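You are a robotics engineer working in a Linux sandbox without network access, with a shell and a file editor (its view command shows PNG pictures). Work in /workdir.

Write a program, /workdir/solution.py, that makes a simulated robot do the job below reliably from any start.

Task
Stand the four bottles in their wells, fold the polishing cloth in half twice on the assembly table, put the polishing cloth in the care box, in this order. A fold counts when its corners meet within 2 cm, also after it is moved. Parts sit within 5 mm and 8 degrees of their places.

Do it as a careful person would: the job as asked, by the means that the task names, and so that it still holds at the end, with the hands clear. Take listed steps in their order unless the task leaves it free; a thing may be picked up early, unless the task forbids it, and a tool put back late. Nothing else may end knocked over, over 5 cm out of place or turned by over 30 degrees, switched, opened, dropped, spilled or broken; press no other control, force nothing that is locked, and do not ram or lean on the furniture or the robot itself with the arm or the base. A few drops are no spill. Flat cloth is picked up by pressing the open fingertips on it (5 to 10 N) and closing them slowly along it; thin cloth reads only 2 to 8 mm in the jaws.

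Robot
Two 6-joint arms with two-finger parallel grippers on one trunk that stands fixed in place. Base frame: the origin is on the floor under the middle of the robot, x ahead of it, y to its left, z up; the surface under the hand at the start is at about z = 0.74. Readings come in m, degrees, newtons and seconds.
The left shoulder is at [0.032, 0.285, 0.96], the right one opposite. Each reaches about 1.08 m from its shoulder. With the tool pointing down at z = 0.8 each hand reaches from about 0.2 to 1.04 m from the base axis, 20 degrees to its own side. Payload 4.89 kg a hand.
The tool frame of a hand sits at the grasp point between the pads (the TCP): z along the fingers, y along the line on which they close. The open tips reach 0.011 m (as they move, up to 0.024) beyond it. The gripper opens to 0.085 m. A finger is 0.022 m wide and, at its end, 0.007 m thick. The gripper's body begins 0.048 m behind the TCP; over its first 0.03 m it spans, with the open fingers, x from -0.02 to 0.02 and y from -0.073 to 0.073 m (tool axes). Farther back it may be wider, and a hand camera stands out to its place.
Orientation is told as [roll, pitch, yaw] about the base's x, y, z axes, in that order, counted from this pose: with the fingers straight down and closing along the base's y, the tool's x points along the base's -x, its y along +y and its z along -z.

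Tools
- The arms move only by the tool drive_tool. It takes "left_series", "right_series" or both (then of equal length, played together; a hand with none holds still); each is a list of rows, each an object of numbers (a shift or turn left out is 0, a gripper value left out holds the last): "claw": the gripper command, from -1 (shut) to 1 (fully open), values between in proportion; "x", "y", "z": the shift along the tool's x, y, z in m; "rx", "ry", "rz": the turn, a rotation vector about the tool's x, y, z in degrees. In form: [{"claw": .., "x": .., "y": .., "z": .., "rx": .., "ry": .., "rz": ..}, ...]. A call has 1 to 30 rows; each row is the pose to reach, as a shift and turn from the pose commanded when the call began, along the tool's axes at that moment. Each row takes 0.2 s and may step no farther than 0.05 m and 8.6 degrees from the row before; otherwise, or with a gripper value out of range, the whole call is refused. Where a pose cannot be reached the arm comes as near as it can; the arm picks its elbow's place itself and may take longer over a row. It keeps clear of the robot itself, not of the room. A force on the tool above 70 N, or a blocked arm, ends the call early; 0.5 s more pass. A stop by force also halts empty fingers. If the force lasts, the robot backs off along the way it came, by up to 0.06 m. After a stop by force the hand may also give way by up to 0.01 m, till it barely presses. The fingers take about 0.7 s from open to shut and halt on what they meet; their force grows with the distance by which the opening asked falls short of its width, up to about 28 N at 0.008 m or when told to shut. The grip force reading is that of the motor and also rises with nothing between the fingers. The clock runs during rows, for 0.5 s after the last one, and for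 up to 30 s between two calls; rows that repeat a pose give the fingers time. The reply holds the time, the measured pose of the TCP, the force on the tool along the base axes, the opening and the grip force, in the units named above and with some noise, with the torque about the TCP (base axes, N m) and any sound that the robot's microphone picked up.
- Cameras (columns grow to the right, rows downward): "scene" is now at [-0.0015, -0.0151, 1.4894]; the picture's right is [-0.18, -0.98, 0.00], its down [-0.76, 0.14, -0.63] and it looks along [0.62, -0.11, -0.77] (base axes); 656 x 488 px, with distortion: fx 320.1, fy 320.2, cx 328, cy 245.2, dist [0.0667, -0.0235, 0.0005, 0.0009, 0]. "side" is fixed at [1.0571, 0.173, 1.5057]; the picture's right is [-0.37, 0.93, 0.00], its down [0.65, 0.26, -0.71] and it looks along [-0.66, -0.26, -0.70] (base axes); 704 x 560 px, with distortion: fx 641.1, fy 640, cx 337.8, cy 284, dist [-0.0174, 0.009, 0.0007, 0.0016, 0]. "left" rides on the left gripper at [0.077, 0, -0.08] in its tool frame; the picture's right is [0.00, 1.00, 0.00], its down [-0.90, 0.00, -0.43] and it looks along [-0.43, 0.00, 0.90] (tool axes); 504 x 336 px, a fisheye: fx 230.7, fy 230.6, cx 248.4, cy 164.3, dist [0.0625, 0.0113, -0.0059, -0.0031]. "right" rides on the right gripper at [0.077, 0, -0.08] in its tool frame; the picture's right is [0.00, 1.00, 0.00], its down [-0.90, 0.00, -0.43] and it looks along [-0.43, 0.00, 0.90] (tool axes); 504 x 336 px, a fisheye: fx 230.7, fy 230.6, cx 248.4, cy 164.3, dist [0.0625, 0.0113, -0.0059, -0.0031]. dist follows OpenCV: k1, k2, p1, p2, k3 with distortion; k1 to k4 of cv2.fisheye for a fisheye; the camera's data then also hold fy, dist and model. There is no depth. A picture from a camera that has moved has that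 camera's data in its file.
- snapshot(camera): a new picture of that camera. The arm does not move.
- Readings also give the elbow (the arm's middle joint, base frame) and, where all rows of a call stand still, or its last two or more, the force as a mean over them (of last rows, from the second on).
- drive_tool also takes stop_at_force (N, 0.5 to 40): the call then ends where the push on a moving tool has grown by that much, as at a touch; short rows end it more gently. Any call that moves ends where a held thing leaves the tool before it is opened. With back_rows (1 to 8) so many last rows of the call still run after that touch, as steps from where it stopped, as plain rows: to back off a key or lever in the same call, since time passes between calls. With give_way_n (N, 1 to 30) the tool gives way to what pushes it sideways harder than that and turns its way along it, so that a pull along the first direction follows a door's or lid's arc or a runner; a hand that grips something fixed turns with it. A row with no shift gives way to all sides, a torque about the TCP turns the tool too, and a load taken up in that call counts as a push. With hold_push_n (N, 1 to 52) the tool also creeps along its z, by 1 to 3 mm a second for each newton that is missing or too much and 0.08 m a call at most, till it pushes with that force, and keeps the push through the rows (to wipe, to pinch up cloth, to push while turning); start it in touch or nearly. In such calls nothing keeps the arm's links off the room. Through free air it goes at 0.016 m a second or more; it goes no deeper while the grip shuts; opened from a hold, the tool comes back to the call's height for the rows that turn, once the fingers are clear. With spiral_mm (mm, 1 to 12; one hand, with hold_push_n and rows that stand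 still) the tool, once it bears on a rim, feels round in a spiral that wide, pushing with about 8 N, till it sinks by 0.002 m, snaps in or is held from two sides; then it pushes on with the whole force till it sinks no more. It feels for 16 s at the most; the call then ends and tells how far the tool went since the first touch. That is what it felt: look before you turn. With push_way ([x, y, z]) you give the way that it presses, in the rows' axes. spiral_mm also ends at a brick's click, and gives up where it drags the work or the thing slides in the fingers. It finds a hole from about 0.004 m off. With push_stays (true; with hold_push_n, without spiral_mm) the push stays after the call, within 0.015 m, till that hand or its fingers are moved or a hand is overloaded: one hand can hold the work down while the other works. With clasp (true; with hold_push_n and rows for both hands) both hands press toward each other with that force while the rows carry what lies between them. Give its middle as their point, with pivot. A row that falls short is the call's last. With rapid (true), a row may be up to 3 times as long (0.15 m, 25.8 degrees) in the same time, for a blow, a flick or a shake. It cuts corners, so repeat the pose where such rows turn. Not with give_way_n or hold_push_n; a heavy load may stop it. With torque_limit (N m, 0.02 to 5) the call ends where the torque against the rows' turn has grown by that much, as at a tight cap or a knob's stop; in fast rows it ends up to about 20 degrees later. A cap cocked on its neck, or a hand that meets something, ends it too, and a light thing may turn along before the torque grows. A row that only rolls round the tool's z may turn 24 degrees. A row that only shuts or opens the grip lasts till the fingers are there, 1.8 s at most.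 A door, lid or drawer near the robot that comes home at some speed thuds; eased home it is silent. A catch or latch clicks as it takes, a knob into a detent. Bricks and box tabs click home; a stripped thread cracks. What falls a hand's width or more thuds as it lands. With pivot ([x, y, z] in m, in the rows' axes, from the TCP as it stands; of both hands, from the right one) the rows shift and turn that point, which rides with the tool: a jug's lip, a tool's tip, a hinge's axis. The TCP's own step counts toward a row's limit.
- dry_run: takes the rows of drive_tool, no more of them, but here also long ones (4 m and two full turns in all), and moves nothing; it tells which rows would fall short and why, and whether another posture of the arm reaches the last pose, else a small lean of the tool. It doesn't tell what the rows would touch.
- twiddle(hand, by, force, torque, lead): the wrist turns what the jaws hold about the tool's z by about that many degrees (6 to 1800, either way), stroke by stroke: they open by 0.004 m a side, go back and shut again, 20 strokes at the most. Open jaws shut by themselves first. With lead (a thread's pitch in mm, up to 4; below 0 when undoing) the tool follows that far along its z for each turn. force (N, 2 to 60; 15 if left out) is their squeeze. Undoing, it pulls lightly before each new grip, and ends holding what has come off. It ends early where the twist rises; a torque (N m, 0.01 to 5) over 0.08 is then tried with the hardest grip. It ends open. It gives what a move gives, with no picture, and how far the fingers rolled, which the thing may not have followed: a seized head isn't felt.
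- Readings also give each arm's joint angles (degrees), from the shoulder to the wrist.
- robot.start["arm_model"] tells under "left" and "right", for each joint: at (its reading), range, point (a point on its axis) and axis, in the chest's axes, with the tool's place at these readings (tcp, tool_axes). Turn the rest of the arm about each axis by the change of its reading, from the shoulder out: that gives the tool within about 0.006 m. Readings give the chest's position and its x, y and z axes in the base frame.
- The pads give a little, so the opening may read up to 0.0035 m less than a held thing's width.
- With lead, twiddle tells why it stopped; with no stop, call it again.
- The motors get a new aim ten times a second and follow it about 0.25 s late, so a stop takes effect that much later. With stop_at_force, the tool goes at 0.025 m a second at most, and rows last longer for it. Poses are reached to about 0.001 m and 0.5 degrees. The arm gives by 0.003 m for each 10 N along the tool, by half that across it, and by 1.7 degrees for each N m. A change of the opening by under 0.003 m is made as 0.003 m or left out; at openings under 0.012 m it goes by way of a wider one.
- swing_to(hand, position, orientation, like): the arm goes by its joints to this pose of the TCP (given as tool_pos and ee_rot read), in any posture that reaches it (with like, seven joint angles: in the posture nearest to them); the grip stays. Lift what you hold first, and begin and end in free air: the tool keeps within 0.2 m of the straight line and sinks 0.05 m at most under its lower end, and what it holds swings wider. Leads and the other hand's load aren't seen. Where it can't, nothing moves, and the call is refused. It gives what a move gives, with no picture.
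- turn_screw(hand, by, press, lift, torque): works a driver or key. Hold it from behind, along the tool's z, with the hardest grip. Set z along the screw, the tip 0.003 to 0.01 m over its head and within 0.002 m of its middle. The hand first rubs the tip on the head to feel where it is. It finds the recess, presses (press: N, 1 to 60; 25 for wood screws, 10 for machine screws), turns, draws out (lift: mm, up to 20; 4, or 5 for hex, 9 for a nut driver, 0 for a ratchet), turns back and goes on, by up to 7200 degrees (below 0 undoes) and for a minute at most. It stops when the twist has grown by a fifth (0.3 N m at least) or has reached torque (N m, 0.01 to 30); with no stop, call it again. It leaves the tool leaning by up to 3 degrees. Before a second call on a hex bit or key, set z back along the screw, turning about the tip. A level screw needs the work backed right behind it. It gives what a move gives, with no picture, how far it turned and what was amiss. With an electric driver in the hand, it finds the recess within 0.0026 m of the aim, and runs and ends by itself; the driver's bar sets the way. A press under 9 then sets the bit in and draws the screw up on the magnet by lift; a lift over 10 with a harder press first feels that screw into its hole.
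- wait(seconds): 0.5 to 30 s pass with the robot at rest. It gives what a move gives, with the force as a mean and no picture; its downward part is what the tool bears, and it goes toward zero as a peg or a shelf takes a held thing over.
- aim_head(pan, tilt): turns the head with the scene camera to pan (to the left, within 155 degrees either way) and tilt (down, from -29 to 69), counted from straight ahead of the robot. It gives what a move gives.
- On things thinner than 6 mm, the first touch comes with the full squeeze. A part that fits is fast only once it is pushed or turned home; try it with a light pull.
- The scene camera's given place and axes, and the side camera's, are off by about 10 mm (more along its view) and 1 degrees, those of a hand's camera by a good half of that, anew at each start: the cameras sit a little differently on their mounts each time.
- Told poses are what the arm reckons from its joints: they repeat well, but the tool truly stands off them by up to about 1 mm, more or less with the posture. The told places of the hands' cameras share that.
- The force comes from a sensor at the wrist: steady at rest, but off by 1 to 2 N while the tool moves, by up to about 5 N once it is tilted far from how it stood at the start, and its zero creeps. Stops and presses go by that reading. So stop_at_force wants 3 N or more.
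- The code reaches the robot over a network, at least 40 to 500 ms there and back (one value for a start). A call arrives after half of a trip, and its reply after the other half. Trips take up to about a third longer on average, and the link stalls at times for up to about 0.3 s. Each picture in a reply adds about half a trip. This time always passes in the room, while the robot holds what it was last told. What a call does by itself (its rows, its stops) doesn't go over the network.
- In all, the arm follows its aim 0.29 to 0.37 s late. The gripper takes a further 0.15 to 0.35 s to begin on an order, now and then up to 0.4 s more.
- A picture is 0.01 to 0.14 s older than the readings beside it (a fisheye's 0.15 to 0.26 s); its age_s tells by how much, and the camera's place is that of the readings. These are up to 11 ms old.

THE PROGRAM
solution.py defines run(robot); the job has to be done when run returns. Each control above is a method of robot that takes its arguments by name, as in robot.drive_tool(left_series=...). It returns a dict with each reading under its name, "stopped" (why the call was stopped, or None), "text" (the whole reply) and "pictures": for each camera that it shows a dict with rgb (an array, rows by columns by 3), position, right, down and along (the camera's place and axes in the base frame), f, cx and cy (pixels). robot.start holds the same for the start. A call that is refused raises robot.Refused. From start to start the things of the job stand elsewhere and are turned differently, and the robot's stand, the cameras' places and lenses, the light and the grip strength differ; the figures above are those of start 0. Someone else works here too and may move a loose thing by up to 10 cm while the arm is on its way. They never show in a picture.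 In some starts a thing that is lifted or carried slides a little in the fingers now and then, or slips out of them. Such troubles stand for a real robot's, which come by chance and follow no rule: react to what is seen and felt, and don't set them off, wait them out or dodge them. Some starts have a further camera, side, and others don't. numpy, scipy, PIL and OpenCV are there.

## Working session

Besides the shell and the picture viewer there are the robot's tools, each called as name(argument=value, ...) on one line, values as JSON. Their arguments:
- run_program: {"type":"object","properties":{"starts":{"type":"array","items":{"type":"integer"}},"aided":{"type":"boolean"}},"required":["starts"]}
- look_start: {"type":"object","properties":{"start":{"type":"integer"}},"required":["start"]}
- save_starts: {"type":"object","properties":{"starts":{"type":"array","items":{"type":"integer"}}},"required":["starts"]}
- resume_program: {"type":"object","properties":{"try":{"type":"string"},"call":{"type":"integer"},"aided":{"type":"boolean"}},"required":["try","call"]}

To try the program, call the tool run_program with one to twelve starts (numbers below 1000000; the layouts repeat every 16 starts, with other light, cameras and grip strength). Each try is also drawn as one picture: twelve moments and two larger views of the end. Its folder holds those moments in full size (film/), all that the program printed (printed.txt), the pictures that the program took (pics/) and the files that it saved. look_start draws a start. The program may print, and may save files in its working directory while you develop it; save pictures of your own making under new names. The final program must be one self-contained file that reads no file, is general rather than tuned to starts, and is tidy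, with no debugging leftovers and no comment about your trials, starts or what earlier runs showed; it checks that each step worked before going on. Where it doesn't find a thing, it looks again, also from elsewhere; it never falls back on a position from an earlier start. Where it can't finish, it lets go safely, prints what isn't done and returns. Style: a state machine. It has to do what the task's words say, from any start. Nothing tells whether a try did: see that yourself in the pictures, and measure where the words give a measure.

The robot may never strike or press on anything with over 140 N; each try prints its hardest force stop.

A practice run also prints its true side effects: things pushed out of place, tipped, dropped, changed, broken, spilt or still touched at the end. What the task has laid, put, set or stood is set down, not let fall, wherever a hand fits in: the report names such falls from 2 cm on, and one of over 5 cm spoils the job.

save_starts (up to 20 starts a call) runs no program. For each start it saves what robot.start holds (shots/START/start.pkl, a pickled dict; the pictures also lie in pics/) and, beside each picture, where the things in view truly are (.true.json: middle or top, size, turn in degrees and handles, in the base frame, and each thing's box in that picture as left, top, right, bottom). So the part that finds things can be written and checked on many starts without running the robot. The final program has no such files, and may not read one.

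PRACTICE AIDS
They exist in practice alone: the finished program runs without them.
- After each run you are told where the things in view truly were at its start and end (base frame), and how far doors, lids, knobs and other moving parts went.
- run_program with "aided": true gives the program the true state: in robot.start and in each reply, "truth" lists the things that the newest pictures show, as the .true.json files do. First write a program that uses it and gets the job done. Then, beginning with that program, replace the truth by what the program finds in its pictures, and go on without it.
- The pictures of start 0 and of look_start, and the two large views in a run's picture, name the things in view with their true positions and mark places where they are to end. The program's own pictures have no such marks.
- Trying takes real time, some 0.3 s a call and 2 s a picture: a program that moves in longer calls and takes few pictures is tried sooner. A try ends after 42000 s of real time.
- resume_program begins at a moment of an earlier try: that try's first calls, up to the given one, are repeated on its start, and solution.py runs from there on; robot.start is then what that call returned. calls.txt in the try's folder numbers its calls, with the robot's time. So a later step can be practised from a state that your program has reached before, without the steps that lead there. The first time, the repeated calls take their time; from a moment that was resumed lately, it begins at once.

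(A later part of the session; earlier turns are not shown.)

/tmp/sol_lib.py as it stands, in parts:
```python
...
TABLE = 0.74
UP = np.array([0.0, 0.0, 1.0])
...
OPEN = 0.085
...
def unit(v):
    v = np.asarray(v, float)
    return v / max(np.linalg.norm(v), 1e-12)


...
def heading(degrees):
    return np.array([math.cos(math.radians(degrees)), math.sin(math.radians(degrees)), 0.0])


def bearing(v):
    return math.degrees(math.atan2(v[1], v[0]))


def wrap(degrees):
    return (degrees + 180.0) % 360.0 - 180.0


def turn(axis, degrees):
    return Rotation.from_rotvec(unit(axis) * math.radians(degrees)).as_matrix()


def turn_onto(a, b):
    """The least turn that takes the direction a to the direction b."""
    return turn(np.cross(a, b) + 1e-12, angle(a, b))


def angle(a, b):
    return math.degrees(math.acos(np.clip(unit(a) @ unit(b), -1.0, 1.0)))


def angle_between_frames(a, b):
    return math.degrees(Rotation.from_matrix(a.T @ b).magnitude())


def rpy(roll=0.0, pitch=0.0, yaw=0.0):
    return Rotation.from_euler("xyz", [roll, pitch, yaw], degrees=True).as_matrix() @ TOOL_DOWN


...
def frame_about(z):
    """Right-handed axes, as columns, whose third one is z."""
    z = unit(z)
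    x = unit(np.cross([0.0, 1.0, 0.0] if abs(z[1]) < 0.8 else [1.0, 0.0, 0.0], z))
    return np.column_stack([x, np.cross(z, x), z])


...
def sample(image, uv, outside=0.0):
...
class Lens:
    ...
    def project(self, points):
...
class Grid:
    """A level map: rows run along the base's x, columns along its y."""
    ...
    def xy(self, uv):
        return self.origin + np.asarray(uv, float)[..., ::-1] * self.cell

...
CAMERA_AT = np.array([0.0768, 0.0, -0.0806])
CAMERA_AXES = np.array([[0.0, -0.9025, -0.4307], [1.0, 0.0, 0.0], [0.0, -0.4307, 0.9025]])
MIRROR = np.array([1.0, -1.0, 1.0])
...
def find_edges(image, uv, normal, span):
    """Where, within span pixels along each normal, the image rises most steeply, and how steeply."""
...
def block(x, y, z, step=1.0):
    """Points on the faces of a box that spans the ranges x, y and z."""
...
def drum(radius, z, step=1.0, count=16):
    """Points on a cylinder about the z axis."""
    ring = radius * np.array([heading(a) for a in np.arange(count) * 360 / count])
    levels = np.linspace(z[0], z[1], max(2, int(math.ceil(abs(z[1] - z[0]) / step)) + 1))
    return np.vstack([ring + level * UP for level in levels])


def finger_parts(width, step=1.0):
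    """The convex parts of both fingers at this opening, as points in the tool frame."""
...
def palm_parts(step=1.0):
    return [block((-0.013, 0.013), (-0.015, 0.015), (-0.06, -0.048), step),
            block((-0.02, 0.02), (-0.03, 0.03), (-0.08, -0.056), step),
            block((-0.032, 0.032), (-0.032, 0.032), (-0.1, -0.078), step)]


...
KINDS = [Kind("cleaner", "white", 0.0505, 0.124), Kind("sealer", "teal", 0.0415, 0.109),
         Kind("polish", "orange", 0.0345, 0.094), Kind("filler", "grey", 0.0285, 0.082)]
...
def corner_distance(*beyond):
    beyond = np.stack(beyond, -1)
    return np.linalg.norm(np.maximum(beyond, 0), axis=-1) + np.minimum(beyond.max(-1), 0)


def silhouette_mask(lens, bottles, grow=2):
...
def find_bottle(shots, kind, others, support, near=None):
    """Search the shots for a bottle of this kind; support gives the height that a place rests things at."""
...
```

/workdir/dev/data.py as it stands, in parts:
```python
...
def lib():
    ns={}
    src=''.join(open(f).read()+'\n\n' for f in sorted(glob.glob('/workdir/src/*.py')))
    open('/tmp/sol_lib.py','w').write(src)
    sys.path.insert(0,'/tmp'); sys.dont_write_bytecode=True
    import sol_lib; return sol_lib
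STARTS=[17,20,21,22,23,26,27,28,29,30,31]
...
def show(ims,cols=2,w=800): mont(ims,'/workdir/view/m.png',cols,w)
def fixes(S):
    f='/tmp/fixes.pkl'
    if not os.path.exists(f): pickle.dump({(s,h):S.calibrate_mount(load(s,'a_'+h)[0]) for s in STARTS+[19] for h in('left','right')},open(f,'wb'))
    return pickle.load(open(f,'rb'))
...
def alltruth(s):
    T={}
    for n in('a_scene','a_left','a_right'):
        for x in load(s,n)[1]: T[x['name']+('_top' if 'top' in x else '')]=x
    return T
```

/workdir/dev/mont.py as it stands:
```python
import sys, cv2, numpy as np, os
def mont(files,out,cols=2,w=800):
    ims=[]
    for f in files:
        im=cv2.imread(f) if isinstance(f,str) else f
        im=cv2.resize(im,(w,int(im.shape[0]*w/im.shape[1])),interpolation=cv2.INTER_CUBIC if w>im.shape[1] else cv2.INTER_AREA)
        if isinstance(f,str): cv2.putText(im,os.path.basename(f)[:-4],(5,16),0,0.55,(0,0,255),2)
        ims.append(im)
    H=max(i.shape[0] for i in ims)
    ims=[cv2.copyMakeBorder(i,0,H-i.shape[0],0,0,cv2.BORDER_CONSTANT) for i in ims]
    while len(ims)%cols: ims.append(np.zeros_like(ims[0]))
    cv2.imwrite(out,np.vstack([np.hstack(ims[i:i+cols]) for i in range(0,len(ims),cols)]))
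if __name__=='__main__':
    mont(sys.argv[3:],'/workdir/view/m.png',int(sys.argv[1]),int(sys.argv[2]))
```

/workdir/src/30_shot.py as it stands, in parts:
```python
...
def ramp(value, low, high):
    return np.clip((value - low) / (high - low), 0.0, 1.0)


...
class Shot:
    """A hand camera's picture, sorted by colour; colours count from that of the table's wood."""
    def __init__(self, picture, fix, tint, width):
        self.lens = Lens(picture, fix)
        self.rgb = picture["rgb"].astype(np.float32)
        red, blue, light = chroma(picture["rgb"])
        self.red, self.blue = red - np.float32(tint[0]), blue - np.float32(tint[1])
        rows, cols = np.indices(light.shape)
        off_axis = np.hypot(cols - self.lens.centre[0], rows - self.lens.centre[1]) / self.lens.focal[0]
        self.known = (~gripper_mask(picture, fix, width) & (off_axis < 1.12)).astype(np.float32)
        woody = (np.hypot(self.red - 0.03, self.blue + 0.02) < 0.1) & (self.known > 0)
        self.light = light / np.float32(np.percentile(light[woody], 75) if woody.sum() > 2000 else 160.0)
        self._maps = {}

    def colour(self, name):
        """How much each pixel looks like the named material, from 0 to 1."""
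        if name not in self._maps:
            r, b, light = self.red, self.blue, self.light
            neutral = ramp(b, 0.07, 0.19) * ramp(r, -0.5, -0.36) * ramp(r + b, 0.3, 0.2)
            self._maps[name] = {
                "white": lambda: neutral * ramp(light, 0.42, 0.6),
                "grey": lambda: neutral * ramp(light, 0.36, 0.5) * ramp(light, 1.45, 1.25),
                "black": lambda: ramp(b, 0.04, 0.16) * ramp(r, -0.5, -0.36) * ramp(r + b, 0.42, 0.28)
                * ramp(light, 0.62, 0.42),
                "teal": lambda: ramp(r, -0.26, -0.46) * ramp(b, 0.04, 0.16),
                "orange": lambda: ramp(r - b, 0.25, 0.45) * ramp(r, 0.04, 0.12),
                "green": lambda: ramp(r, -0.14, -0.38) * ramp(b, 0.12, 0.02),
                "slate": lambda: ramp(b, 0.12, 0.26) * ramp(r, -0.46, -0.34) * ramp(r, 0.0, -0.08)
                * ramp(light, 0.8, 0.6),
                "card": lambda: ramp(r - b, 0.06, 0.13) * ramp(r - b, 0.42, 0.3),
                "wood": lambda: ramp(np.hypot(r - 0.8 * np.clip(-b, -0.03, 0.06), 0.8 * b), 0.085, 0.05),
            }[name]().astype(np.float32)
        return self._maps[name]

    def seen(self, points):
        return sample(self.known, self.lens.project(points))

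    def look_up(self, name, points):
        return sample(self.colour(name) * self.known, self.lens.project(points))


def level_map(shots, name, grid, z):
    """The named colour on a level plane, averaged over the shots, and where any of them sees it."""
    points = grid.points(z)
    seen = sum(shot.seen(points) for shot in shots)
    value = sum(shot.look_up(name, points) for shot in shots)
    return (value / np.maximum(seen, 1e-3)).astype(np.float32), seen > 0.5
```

```bash
cd /workdir; python3 - <<'E'
p='src/30_shot.py'; s=open(p).read()
s=s.replace("np.percentile(light[woody], 75)","np.percentile(light[woody], 88)")
s=s.replace('''"white": lambda: neutral * ramp(light, 0.42, 0.6),''','''"white": lambda: neutral * ramp(light, 0.38, 0.56),''')
s=s.replace('''neutral * ramp(light, 0.36, 0.5) * ramp(light, 1.45, 1.25)''','''neutral * ramp(light, 0.28, 0.44) * ramp(light, 1.45, 1.25)''')
s=s.replace('''"wood": lambda: ramp(np.hypot(r - 0.8 * np.clip(-b, -0.03, 0.06), 0.8 * b), 0.085, 0.05),''','''"brown": lambda: ramp(np.abs(r - b - 0.06), 0.26, 0.2) * ramp(np.abs(r + b - 0.03), 0.17, 0.12),
                "wood": lambda: ramp(np.abs(r - b), 0.16, 0.11) * ramp(b, 0.12, 0.07)
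                * ramp(np.abs(cv2.GaussianBlur(r + b, (0, 0), 2) + 0.02), 0.085, 0.055),''')
s=s.replace('''def level_map(shots, name, grid, z):
    """The named colour on a level plane, averaged over the shots, and where any of them sees it."""
    points = grid.points(z)
    seen = sum(shot.seen(points) for shot in shots)
    value = sum(shot.look_up(name, points) for shot in shots)
    return (value / np.maximum(seen, 1e-3)).astype(np.float32), seen > 0.5
''','''def level_map(shots, name, grid, z, bottles=()):
    """The named colour on a level plane, averaged over the shots, and where any of them sees that plane."""
    points, value, seen = grid.points(z), 0.0, 0.0
    for shot in shots:
        known = shot.known * ~silhouette_mask(shot.lens, bottles)
        layers = sample(np.dstack([shot.colour(name) * known, known]), shot.lens.project(points))
        value, seen = value + layers[..., 0], seen + layers[..., 1]
    return (value / np.maximum(seen, 1e-3)).astype(np.float32), seen > 0.5
''')
a=s.index("    def seen(self, points):"); b=s.index("def level_map")
s=s[:a].rstrip()+"\n\n\n"+s[b:]
open(p,'w').write(s)
E
cat > src/50_box.py <<'E'
# ---------------------------------------------------------------- the care box and the room

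BOARD_TOP, BOX_FLOOR, BLOCK_TOP, BOX_RIM = TABLE + 0.012, TABLE + 0.016, TABLE + 0.043, TABLE + 0.057
# Each well's place along the block, from the block's middle, and its radius.
WELLS = {"filler": (-0.0857, 0.0154), "polish": (-0.0358, 0.0184),
         "cleaner": (0.0221, 0.0264), "sealer": (0.0821, 0.0219)}


class Box:
    """The care box. Its origin is the middle of the well block; x runs from the open floor toward the block."""

    def __init__(self, origin, yaw):
        self.origin, self.yaw, self.axes = at(origin, 0.0), yaw, turn(UP, yaw)

    def point(self, x, y, z):
        return self.origin + self.axes @ np.array([x, y, z])

    def local(self, points):
        return (points - self.origin) @ self.axes

    def well(self, kind, z=BOX_FLOOR):
        return self.point(0.0, WELLS[kind.name][0], z)

    @property
    def floor(self):
        return self.point(-0.152, 0.0, BOX_FLOOR)

    def outside(self, points):
        """Level distance from the box's outer walls; below zero inside."""
        q = self.local(points)
        return corner_distance(np.abs(q[..., 0] + 0.116) - 0.155, np.abs(q[..., 1]) - 0.115)

    def off_board(self, points):
        """Level distance from the board that carries the box; below zero over it."""
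        q = self.local(points)
        return corner_distance(np.abs(q[..., 0] + 0.116) - 0.16, np.abs(q[..., 1] - 0.055) - 0.18)

    def distance(self, points):
        q, side, z = self.local(points), self.outside(points), points[..., 2]
        return np.minimum.reduce([
            corner_distance(np.abs(side + 0.0015) - 0.0015, z - BOX_RIM), corner_distance(side, z - BOX_FLOOR),
            corner_distance(np.abs(q[..., 0]) - 0.036, np.abs(q[..., 1]) - 0.112, z - BLOCK_TOP)])

    def holds(self, bottle):
        """Whether the bottle stands in its own well."""
        off = bottle.foot - self.well(bottle.kind)
        return bottle.tilt < 8 and np.hypot(*off[:2]) < 0.006 and abs(off[2]) < 0.009


def find_box(shots, bottles=()):
    """Search the shots for the dark block, and for the cardboard floor on one side of it."""
    grid = Grid((0.65, -0.2), (0.42, 0.6), 0.004)
    slate, seen = level_map(shots, "slate", grid, BLOCK_TOP, bottles)
    card, _ = level_map(shots, "card", grid, BOX_FLOOR, bottles)
    dark = ((2 * slate - 1) * seen).astype(np.float32)
    offsets = Grid((0, 0), 0.14, grid.cell).points(0.0)
    floor = Grid((-0.152, 0), 0.09, 0.01).points(0.0)
    best, box = 0.45, None
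    for yaw in range(-90, 90, 3):
        q = offsets @ turn(UP, yaw)
        edge = corner_distance(np.abs(q[..., 0]) - 0.036, np.abs(q[..., 1]) - 0.112)
        pattern = np.where(edge < 0, 1.0, np.where(edge < 0.016, -1.0, 0.0))
        for y, radius in WELLS.values():
            pattern[np.hypot(q[..., 0], np.abs(q[..., 1]) - abs(y)) < radius] = 0.0
        fit = cv2.filter2D(dark, -1, (pattern / np.abs(pattern).sum()).astype(np.float32),
                           borderType=cv2.BORDER_CONSTANT)
        _, value, _, uv = cv2.minMaxLoc(fit)
        for way in (yaw, wrap(yaw + 180)):
            guess = Box(grid.xy(uv), way)
            total = value + 0.5 * (sample(card, grid.uv(guess.origin + floor @ guess.axes.T)).mean() - 0.7)
            if total > best:
                best, box = total, guess
    return box


def refine_box(shots, guess, kinds, bottles=(), spans=(5.0, 3.0, 2.0)):
    """Fit the rims of these empty wells. Gives the box and the share of the seen rims that it explains."""
    ring = np.array([heading(a) for a in range(0, 360, 8)])
    rims = np.vstack([ring * WELLS[k.name][1] + [0, WELLS[k.name][0], BLOCK_TOP] for k in kinds])
    outs = np.vstack([ring] * len(kinds))
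    spread = np.array([0.01, 0.01, 0.002 if len(shots) > 1 else 0.0002, 3.0 if len(kinds) > 1 else 0.1])
    images = [np.where(shot.known * ~silhouette_mask(shot.lens, bottles) > 0,
                       shot.rgb @ np.float32([-0.6, 0.3, 1.0]), np.float32(np.nan)) for shot in shots]

    def placed(y, points):
        return guess.origin + y[:3] + points @ turn(UP, guess.yaw + y[3]).T

    x, share = np.zeros(4), 0.0
    for span in spans:
        marks, seen = [], 0
        for shot, image in zip(shots, images):
            uv = shot.lens.project(placed(x, rims))
            out = shot.lens.project(placed(x, rims + 1e-4 * outs)) - uv
            out /= np.linalg.norm(out, axis=1)[:, None]
            offset, strength = find_edges(image, uv, out, span)
            seen += np.isfinite(sample(image, uv[:, None] + out[:, None] * [[-span - 1], [span + 1]], np.nan)).all(1).sum()
            good = strength > 0.3
            marks.append((shot.lens, rims[good], (uv + offset[:, None] * out)[good], out[good]))

        def misfit(y):
            return np.concatenate([((lens.project(placed(y, points)) - edge) * out).sum(1)
                                   for lens, points, edge, out in marks if len(points)] + [y / spread])

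        fit = least_squares(misfit, x, loss="cauchy", f_scale=0.5, x_scale=spread, max_nfev=30)
        x, share = fit.x, (np.abs(fit.fun[:-4]) < 0.8).sum() / max(seen, 25)
    return Box(guess.origin + x[:3], guess.yaw + x[3]), share


def disc(radius, cell):
    size = 2 * int(round(radius / cell)) + 1
    return cv2.getStructuringElement(cv2.MORPH_ELLIPSE, (size, size))


def largest_part(mask):
    labels, count = ndimage.label(mask)
    return labels == 1 + np.argmax(np.bincount(labels.ravel())[1:]) if count else mask


class Room:
    """What is known of the table and the things on it."""

    def __init__(self):
        self.grid = Grid((0.7, 0.0), (0.5, 0.85), 0.005)
        self.box, self.board, self.bottles = None, None, {}
        self.table = np.zeros(self.grid.shape, bool)
        self.clutter = np.zeros(self.grid.shape, np.float32)
        self.cloth = np.zeros(self.grid.shape, np.float32)

    def others(self, kind):
        return [bottle for bottle in self.bottles.values() if bottle.kind is not kind]

    def map_table(self, shots):
        """Where the table is, and where things lie on it that are no part of the job."""
        grid, bottles = self.grid, list(self.bottles.values())
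        wood, seen = level_map(shots, "wood", grid, TABLE, bottles)
        bare = cv2.morphologyEx((cv2.blur(wood, (3, 3)) > 0.6).astype(np.uint8), cv2.MORPH_OPEN, disc(0.02, grid.cell))
        bare = largest_part((bare > 0) | (self.box.outside(grid.points(TABLE)) < 0))
        table = np.zeros(grid.shape, np.uint8)
        cv2.fillConvexPoly(table, cv2.convexHull(np.argwhere(bare)[:, ::-1].astype(np.int32)), 1)
        self.table = table > 0
        familiar = sum(level_map(shots, name, grid, TABLE, bottles)[0] for name in ("brown", "green"))
        strange = self.table & seen & (familiar < 0.3) & (self.box.outside(grid.points(TABLE)) > 0.02)
        strange = cv2.morphologyEx(strange.astype(np.uint8), cv2.MORPH_OPEN, disc(0.015, grid.cell))
        self.clutter = self._mound(strange > 0, 0.15, 2.5)

    def map_cloth(self, shots):
        green, seen = level_map(shots, "green", self.grid, TABLE + 0.005, list(self.bottles.values()))
        outline = cv2.morphologyEx(np.where(seen, green > 0.7, self.cloth > 0.015).astype(np.uint8),
                                   cv2.MORPH_OPEN, disc(0.005, self.grid.cell))
        self.cloth = self._mound(largest_part((outline > 0) & self.table), 0.085, 1.3)

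    def _mound(self, outline, top, slope):
        inward = ndimage.distance_transform_edt(outline) * self.grid.cell
        return (np.minimum(0.012 + slope * inward, top) * outline).astype(np.float32)

    def support(self, points):
        """The height at which a place rests things; nan well off the table."""
        near = ndimage.maximum_filter(self.table, 17) if self.table.any() else ~self.table
        z = np.where(self.board.off_board(points) < 0, BOARD_TOP, TABLE)
        z = np.where(self.box.outside(points) < 0, BOX_FLOOR, z)
        reachable = np.linalg.norm((points - RIGHT.base)[..., :2], axis=-1) < 1.05
        return np.where((self.at(near, points) > 0.5) & reachable, z, np.nan)

    def at(self, layer, points):
        return sample(np.asarray(layer, np.float32), self.grid.uv(points))

    def over(self, layer, points):
        """How far the points are above a mound."""
        height = self.at(layer, points)
        return np.where(height > 0.004, 0.7 * (points[..., 2] - TABLE - height), 1.0)

    def distance(self, points, skip=None):
        """Signed distance from all that is hard, but for the table and the bottle of the kind skip."""
        parts = [corner_distance(self.board.off_board(points), points[..., 2] - BOARD_TOP),
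                 self.box.distance(points), self.over(self.clutter, points)]
        return np.minimum.reduce(parts + [bottle.distance(points) for bottle in self.others(skip)])
E
cat > src/60_motion.py <<'E'
# ---------------------------------------------------------------- the arms

class Arm:
    """The kinematics of one arm; the left one is the mirror image of the right."""

    UPPER, FORE, OFFSET, LINK, HAND = 0.425, 0.392, 0.127, 0.1, 0.242

    def __init__(self, name):
        self.name = name
        self.flip = np.ones(3) if name == "right" else MIRROR
        self.base = np.array([0.06, -0.42, 0.96]) * self.flip

    def _wrist(self, position, z):
        centre = position - self.HAND * z
        out = (centre - self.base) * self.flip
        swing = bearing(out) - math.degrees(math.asin(min(1.0, self.OFFSET / max(np.hypot(*out[:2]), 1e-6))))
        across = heading(swing + 90) * self.flip
        return centre, across, unit(np.cross(z * self.flip, across * self.flip)) * self.flip

    def roll(self, position, frame):
        """The angle of the last joint."""
        link = self._wrist(position, frame[:, 2])[2]
        return math.degrees(math.atan2(np.cross(-link, frame[:, 0]) @ frame[:, 2], -link @ frame[:, 0]))

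    def rolled(self, position, z, roll):
        """The tool frame along z in which the last joint has this angle."""
        x = turn(z, roll) @ -self._wrist(position, z)[2]
        return np.column_stack([x, np.cross(z, x), z])

    def reaches(self, position, frame, spare=0.012):
        centre, across, link = self._wrist(position, frame[:, 2])
        span = np.linalg.norm(centre - self.LINK * link - self.OFFSET * across - self.base)
        return (0.22 < span < self.UPPER + self.FORE - spare and abs(frame[:, 2] @ across) < 0.93
                and abs(self.roll(position, frame)) < 168 and link[2] < 0.9)

    def links(self, position, frame):
        """Points on the wrist and the end of the forearm."""
        centre, across, link = self._wrist(position, frame[:, 2])
        corner = centre - self.LINK * link
        return np.vstack([centre + WRIST_DRUM @ frame_about(link).T, corner + FOREARM_DRUM @ frame_about(across).T])


LEFT, RIGHT = Arm("left"), Arm("right")
WRIST_DRUM, FOREARM_DRUM = drum(0.046, (-0.15, 0.06), 0.03, 10), drum(0.05, (-0.19, 0.0), 0.03, 10)
HAND_BODY = np.vstack(palm_parts(0.012) + [
    drum(0.042, (-0.3, -0.1), 0.025, 12), block((-0.062, -0.04), (-0.02, 0.02), (-0.135, -0.088), 0.012),
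    CAMERA_AT + block((-0.02, 0.02), (-0.018, 0.018), (-0.035, 0.004), 0.012) @ CAMERA_AXES.T])


def finger_points(width):
    return np.vstack(finger_parts(width, 0.011))


def between(arm, start, goal, step, turn_step):
    """Poses from start to goal, in small steps that keep the last joint within its range."""
    (p0, r0), (p1, r1) = start, goal
    spin = Rotation.from_matrix(r0.T @ r1).as_rotvec()
    roll0, roll1 = arm.roll(p0, r0), arm.roll(p1, r1)
    swing = Rotation.from_matrix(turn_onto(r0[:, 2], r1[:, 2])).as_rotvec()

    def direct(s):
        return p0 + s * (p1 - p0), r0 @ Rotation.from_rotvec(s * spin).as_matrix()

    def by_roll(s):
        p = p0 + s * (p1 - p0)
        return p, arm.rolled(p, Rotation.from_rotvec(s * swing).apply(r0[:, 2]), roll0 + s * (roll1 - roll0))

    way = by_roll if math.degrees(np.linalg.norm(spin)) > 35 or abs(roll1 - roll0) > 120 else direct
    probe = [way(s) for s in np.linspace(0, 1, 9)]
    turned = 8 * max(angle_between_frames(a[1], b[1]) for a, b in zip(probe, probe[1:]))
    return way, max(1, math.ceil(np.linalg.norm(p1 - p0) / step), math.ceil(turned / turn_step))


class Trouble(Exception):
    """A step did not go as planned."""


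class Rig:
    """Moves the robot, and keeps its last readings and the poses that it was told."""

    def __init__(self, robot):
        self.robot, self.reply = robot, robot.start
        self.told = {arm: self.pose(arm) for arm in (LEFT, RIGHT)}
        self.fix, self.tint = {}, {}

    def pose(self, arm):
        return np.array(self.reply[arm.name + "_tool_pos"]), rpy(*self.reply[arm.name + "_ee_rot"])

    def force(self, arm):
        return np.array(self.reply[arm.name + "_force"])

    def width(self, arm):
        return self.reply[arm.name + "_gripper_width"]

    def shifted(self, arm, shift):
        return self.told[arm][0] + shift, self.told[arm][1]

    def rest(self, seconds=0.5):
        self.reply = self.robot.wait(seconds=seconds)

    def play(self, steps, **options):
        """Run, for each arm, a list of (position, frame, opening or None). Gives why it was stopped, or None."""
        for first in range(0, len(next(iter(steps.values()))), 30):
            series = {}
            for arm, poses in steps.items():
                origin, axes = self.told[arm]
                series[arm.name + "_series"] = rows = []
                for position, frame, opening in poses[first:first + 30]:
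                    values = [*(position - origin) @ axes, *Rotation.from_matrix(axes.T @ frame).as_rotvec(degrees=True)]
                    rows.append(dict(zip(("x", "y", "z", "rx", "ry", "rz"), map(float, values))))
                    if opening is not None:
                        rows[-1]["claw"] = float(np.clip(2 * opening / OPEN - 1, -1, 1))
            self.reply = self.robot.drive_tool(**series, **options)
            stopped = self.reply["stopped"]
            for arm, poses in steps.items():
                self.told[arm] = poses[first:first + 30][-1][:2]
                if not stopped and np.linalg.norm(self.pose(arm)[0] - self.told[arm][0]) > 0.012:
                    stopped = f"the {arm.name} hand fell short"
            if stopped:
                self.told.update({arm: self.pose(arm) for arm in steps})
                return stopped
        return None

    def move(self, ways, step=0.045, turn_step=8.0, pause=0, **options):
        """Lead each arm through its waypoints, (position, frame[, opening]), all arms in time with each other."""
        here, steps = {arm: self.told[arm] for arm in ways}, {arm: [] for arm in ways}
        for goals in zip(*ways.values()):
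            legs = [between(arm, here[arm], goal[:2], step, turn_step) for arm, goal in zip(ways, goals)]
            count = max(rows for _, rows in legs)
            for arm, goal, (way, _) in zip(ways, goals, legs):
                steps[arm] += [(*way((i + 1) / count), goal[2] if len(goal) > 2 else None) for i in range(count)]
                here[arm] = goal[:2]
        return self.play({arm: poses + poses[-1:] * pause for arm, poses in steps.items()}, **options)

    def go(self, ways, **options):
        """A move through free air, which nothing should stop."""
        stopped = self.move(ways, **options)
        if stopped:
            raise Trouble(stopped)

    def trim(self, arm):
        """Take out what is left between the told and the measured pose of a hand at rest in free air."""
        goal, self.told[arm] = self.told[arm], self.pose(arm)
        self.go({arm: [goal]}, pause=1)

    def grip(self, openings, lift=0.0):
        """Set these arms' openings, even if something comes loose on the way."""
        goals = {arm: (*self.shifted(arm, lift * UP), opening) for arm, opening in openings.items()}
        for _ in range(3):
            if not self.play({arm: [goal] for arm, goal in goals.items()}):
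                return
            goals = {arm: (*self.told[arm], opening) for arm, opening in openings.items()}

    def picture(self, arm):
        return self.robot.snapshot(camera=arm.name)["pictures"][arm.name]

    def shot(self, arm, picture=None):
        return Shot(picture or self.picture(arm), self.fix[arm], self.tint[arm], self.width(arm))
E
cat > dev/t_room.py <<'E'
import sys,time; sys.path.insert(0,'/workdir/dev')
from data import *
S=lib(); F=fixes(S); ims=[]
for s in STARTS:
    T=alltruth(s); shots=[shot(S,F,s,n) for n in('a_right','e_right','a_left')]; t0=time.time()
    R=S.Room(); b=S.find_box(shots[:2]); c=np.array(T['care box']['centre'])+[0.116,0,0]
    o=['%s %.1f'%(((b.origin-c)[:2]*1000).round(1),b.yaw)]
    b,sh=S.refine_box(shots[:2],b,S.KINDS); o.append('%s %.1f %.2f'%(((b.origin-c)[:2]*1000).round(1),b.yaw,sh))
    for n in('b_right','d_right'):
        b2,sh=S.refine_box([shot(S,F,s,n)],b,S.KINDS[3:]); o.append('%s %.2f'%(((b2.well(S.KINDS[3])-b.well(S.KINDS[3]))[:2]*1000).round(1),sh))
    b2,sh=S.refine_box([shot(S,F,s,'d_right')],S.Box(b.origin+[0.02,0.01,0],0),S.KINDS[3:]); o.append('wrong %.2f'%sh)
    R.box=R.board=b; R.map_table(shots)
    for k in S.KINDS:
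        x=S.find_bottle(shots[:2],k,R.others(k),R.support); t=T[k.name+' bottle']
        if x is None: o.append(k.name+' NONE'); continue
        R.bottles[k.name]=x; o.append('%.0f %.2f'%(np.linalg.norm(x.middle-t['centre'])*1000,x.match))
    R.map_table(shots); R.map_cloth(shots)
    print(s,' | '.join(o),'%.1fs'%(time.time()-t0))
    im=np.dstack([R.table*90+R.clutter*1100,R.table*90+R.cloth*1900,R.table*90+(R.distance(R.grid.points(0.78))<0.002)*160]).clip(0,255).astype(np.uint8)
    tc=np.array(T['assembly table_top']['top']); cv2.rectangle(im,tuple(R.grid.uv(tc-[.39,.67,0]).astype(int).tolist()),tuple(R.grid.uv(tc+[.39,.67,0]).astype(int).tolist()),(0,255,255),1); ims.append(im)
show(ims,4,400)
E
python3 dev/t_room.py
```

```text
17 [-6.  1.] 0.0 | [-0.1 -1. ] -0.0 0.95 | [-0.   0.3] 0.98 | [0.1 0.8] 0.98 | wrong 0.27 | 1 0.82 | 2 0.83 | 1 0.56 | 3 0.87 4.6s
20 [-4. -3.] 0.0 | [-0.5 -1.4] 0.0 0.97 | [-0.2  0.8] 1.00 | [0.6 0.6] 1.00 | wrong 0.22 | 1 0.57 | 2 0.83 | 1 0.78 | 4 0.90 4.5s
21 [-4.  1.] 0.0 | [-1.3  0. ] -0.0 0.96 | [ 0.2 -0.3] 1.00 | [ 1.3 -0.7] 0.98 | wrong 0.24 | 2 0.90 | 2 0.72 | 2 0.74 | 1 0.91 6.1s
22 [-4.  3.] 0.0 | [ 1.1 -1.1] -0.1 0.98 | [-0.7  0.1] 1.00 | [-0.7  0.8] 0.98 | wrong 0.20 | 1 0.83 | 5 0.83 | 1 0.66 | 1 0.68 4.0s
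23 [-2. -1.] 0.0 | [ 0.5 -0.7] 0.0 0.98 | [-0.1  0.2] 0.98 | [-0.1  0.9] 1.00 | wrong 0.31 | 673 0.78 | 4 0.83 | 2 0.60 | 1 0.76 4.0s
26 [-8.  3.] 0.0 | [-3.2 -0.1] -0.1 0.98 | [0.7 0.6] 1.00 | [ 1.9 -0.1] 1.00 | wrong 0.24 | 3 0.64 | 3 0.78 | 3 0.76 | 3 0.90 4.9s
27 [-6. -3.] 0.0 | [-0.7 -0.7] -0.0 0.99 | [ 0.  -0.1] 1.00 | [-0.1 -0.1] 1.00 | wrong 0.18 | 2 0.91 | 1 0.72 | 1 0.73 | 1 0.82 4.9s
28 [-2. -1.] 0.0 | [ 0.3 -0.2] 0.1 0.97 | [-0.3 -0.3] 1.00 | [0.2 0.4] 0.93 | wrong 0.33 | 1 0.80 | 2 0.88 | 0 0.65 | 1 0.84 4.5s
29 [-4.  1.] 0.0 | [-0.2 -0.6] -0.2 0.98 | [ 0.6 -0.1] 1.00 | [1.3 0.1] 1.00 | wrong 0.27 | 1 0.92 | 1 0.77 | 0 0.75 | 323 0.66 4.1s
30 [-2.  1.] 0.0 | [ 0.3 -0.7] 0.0 0.97 | [-0.8  0.3] 1.00 | [-0.6  0.3] 0.98 | wrong 0.20 | 1 0.83 | 1 0.65 | 3 0.77 | 1 0.88 4.4s
31 [-4.  1.] 0.0 | [ 0.8 -0.3] -0.0 0.99 | [-0.4  0.4] 1.00 | [-0.3  0.8] 1.00 | wrong 0.18 | 1 0.78 | 2 0.82 | 1 0.84 | 2 0.70 3.7s
```

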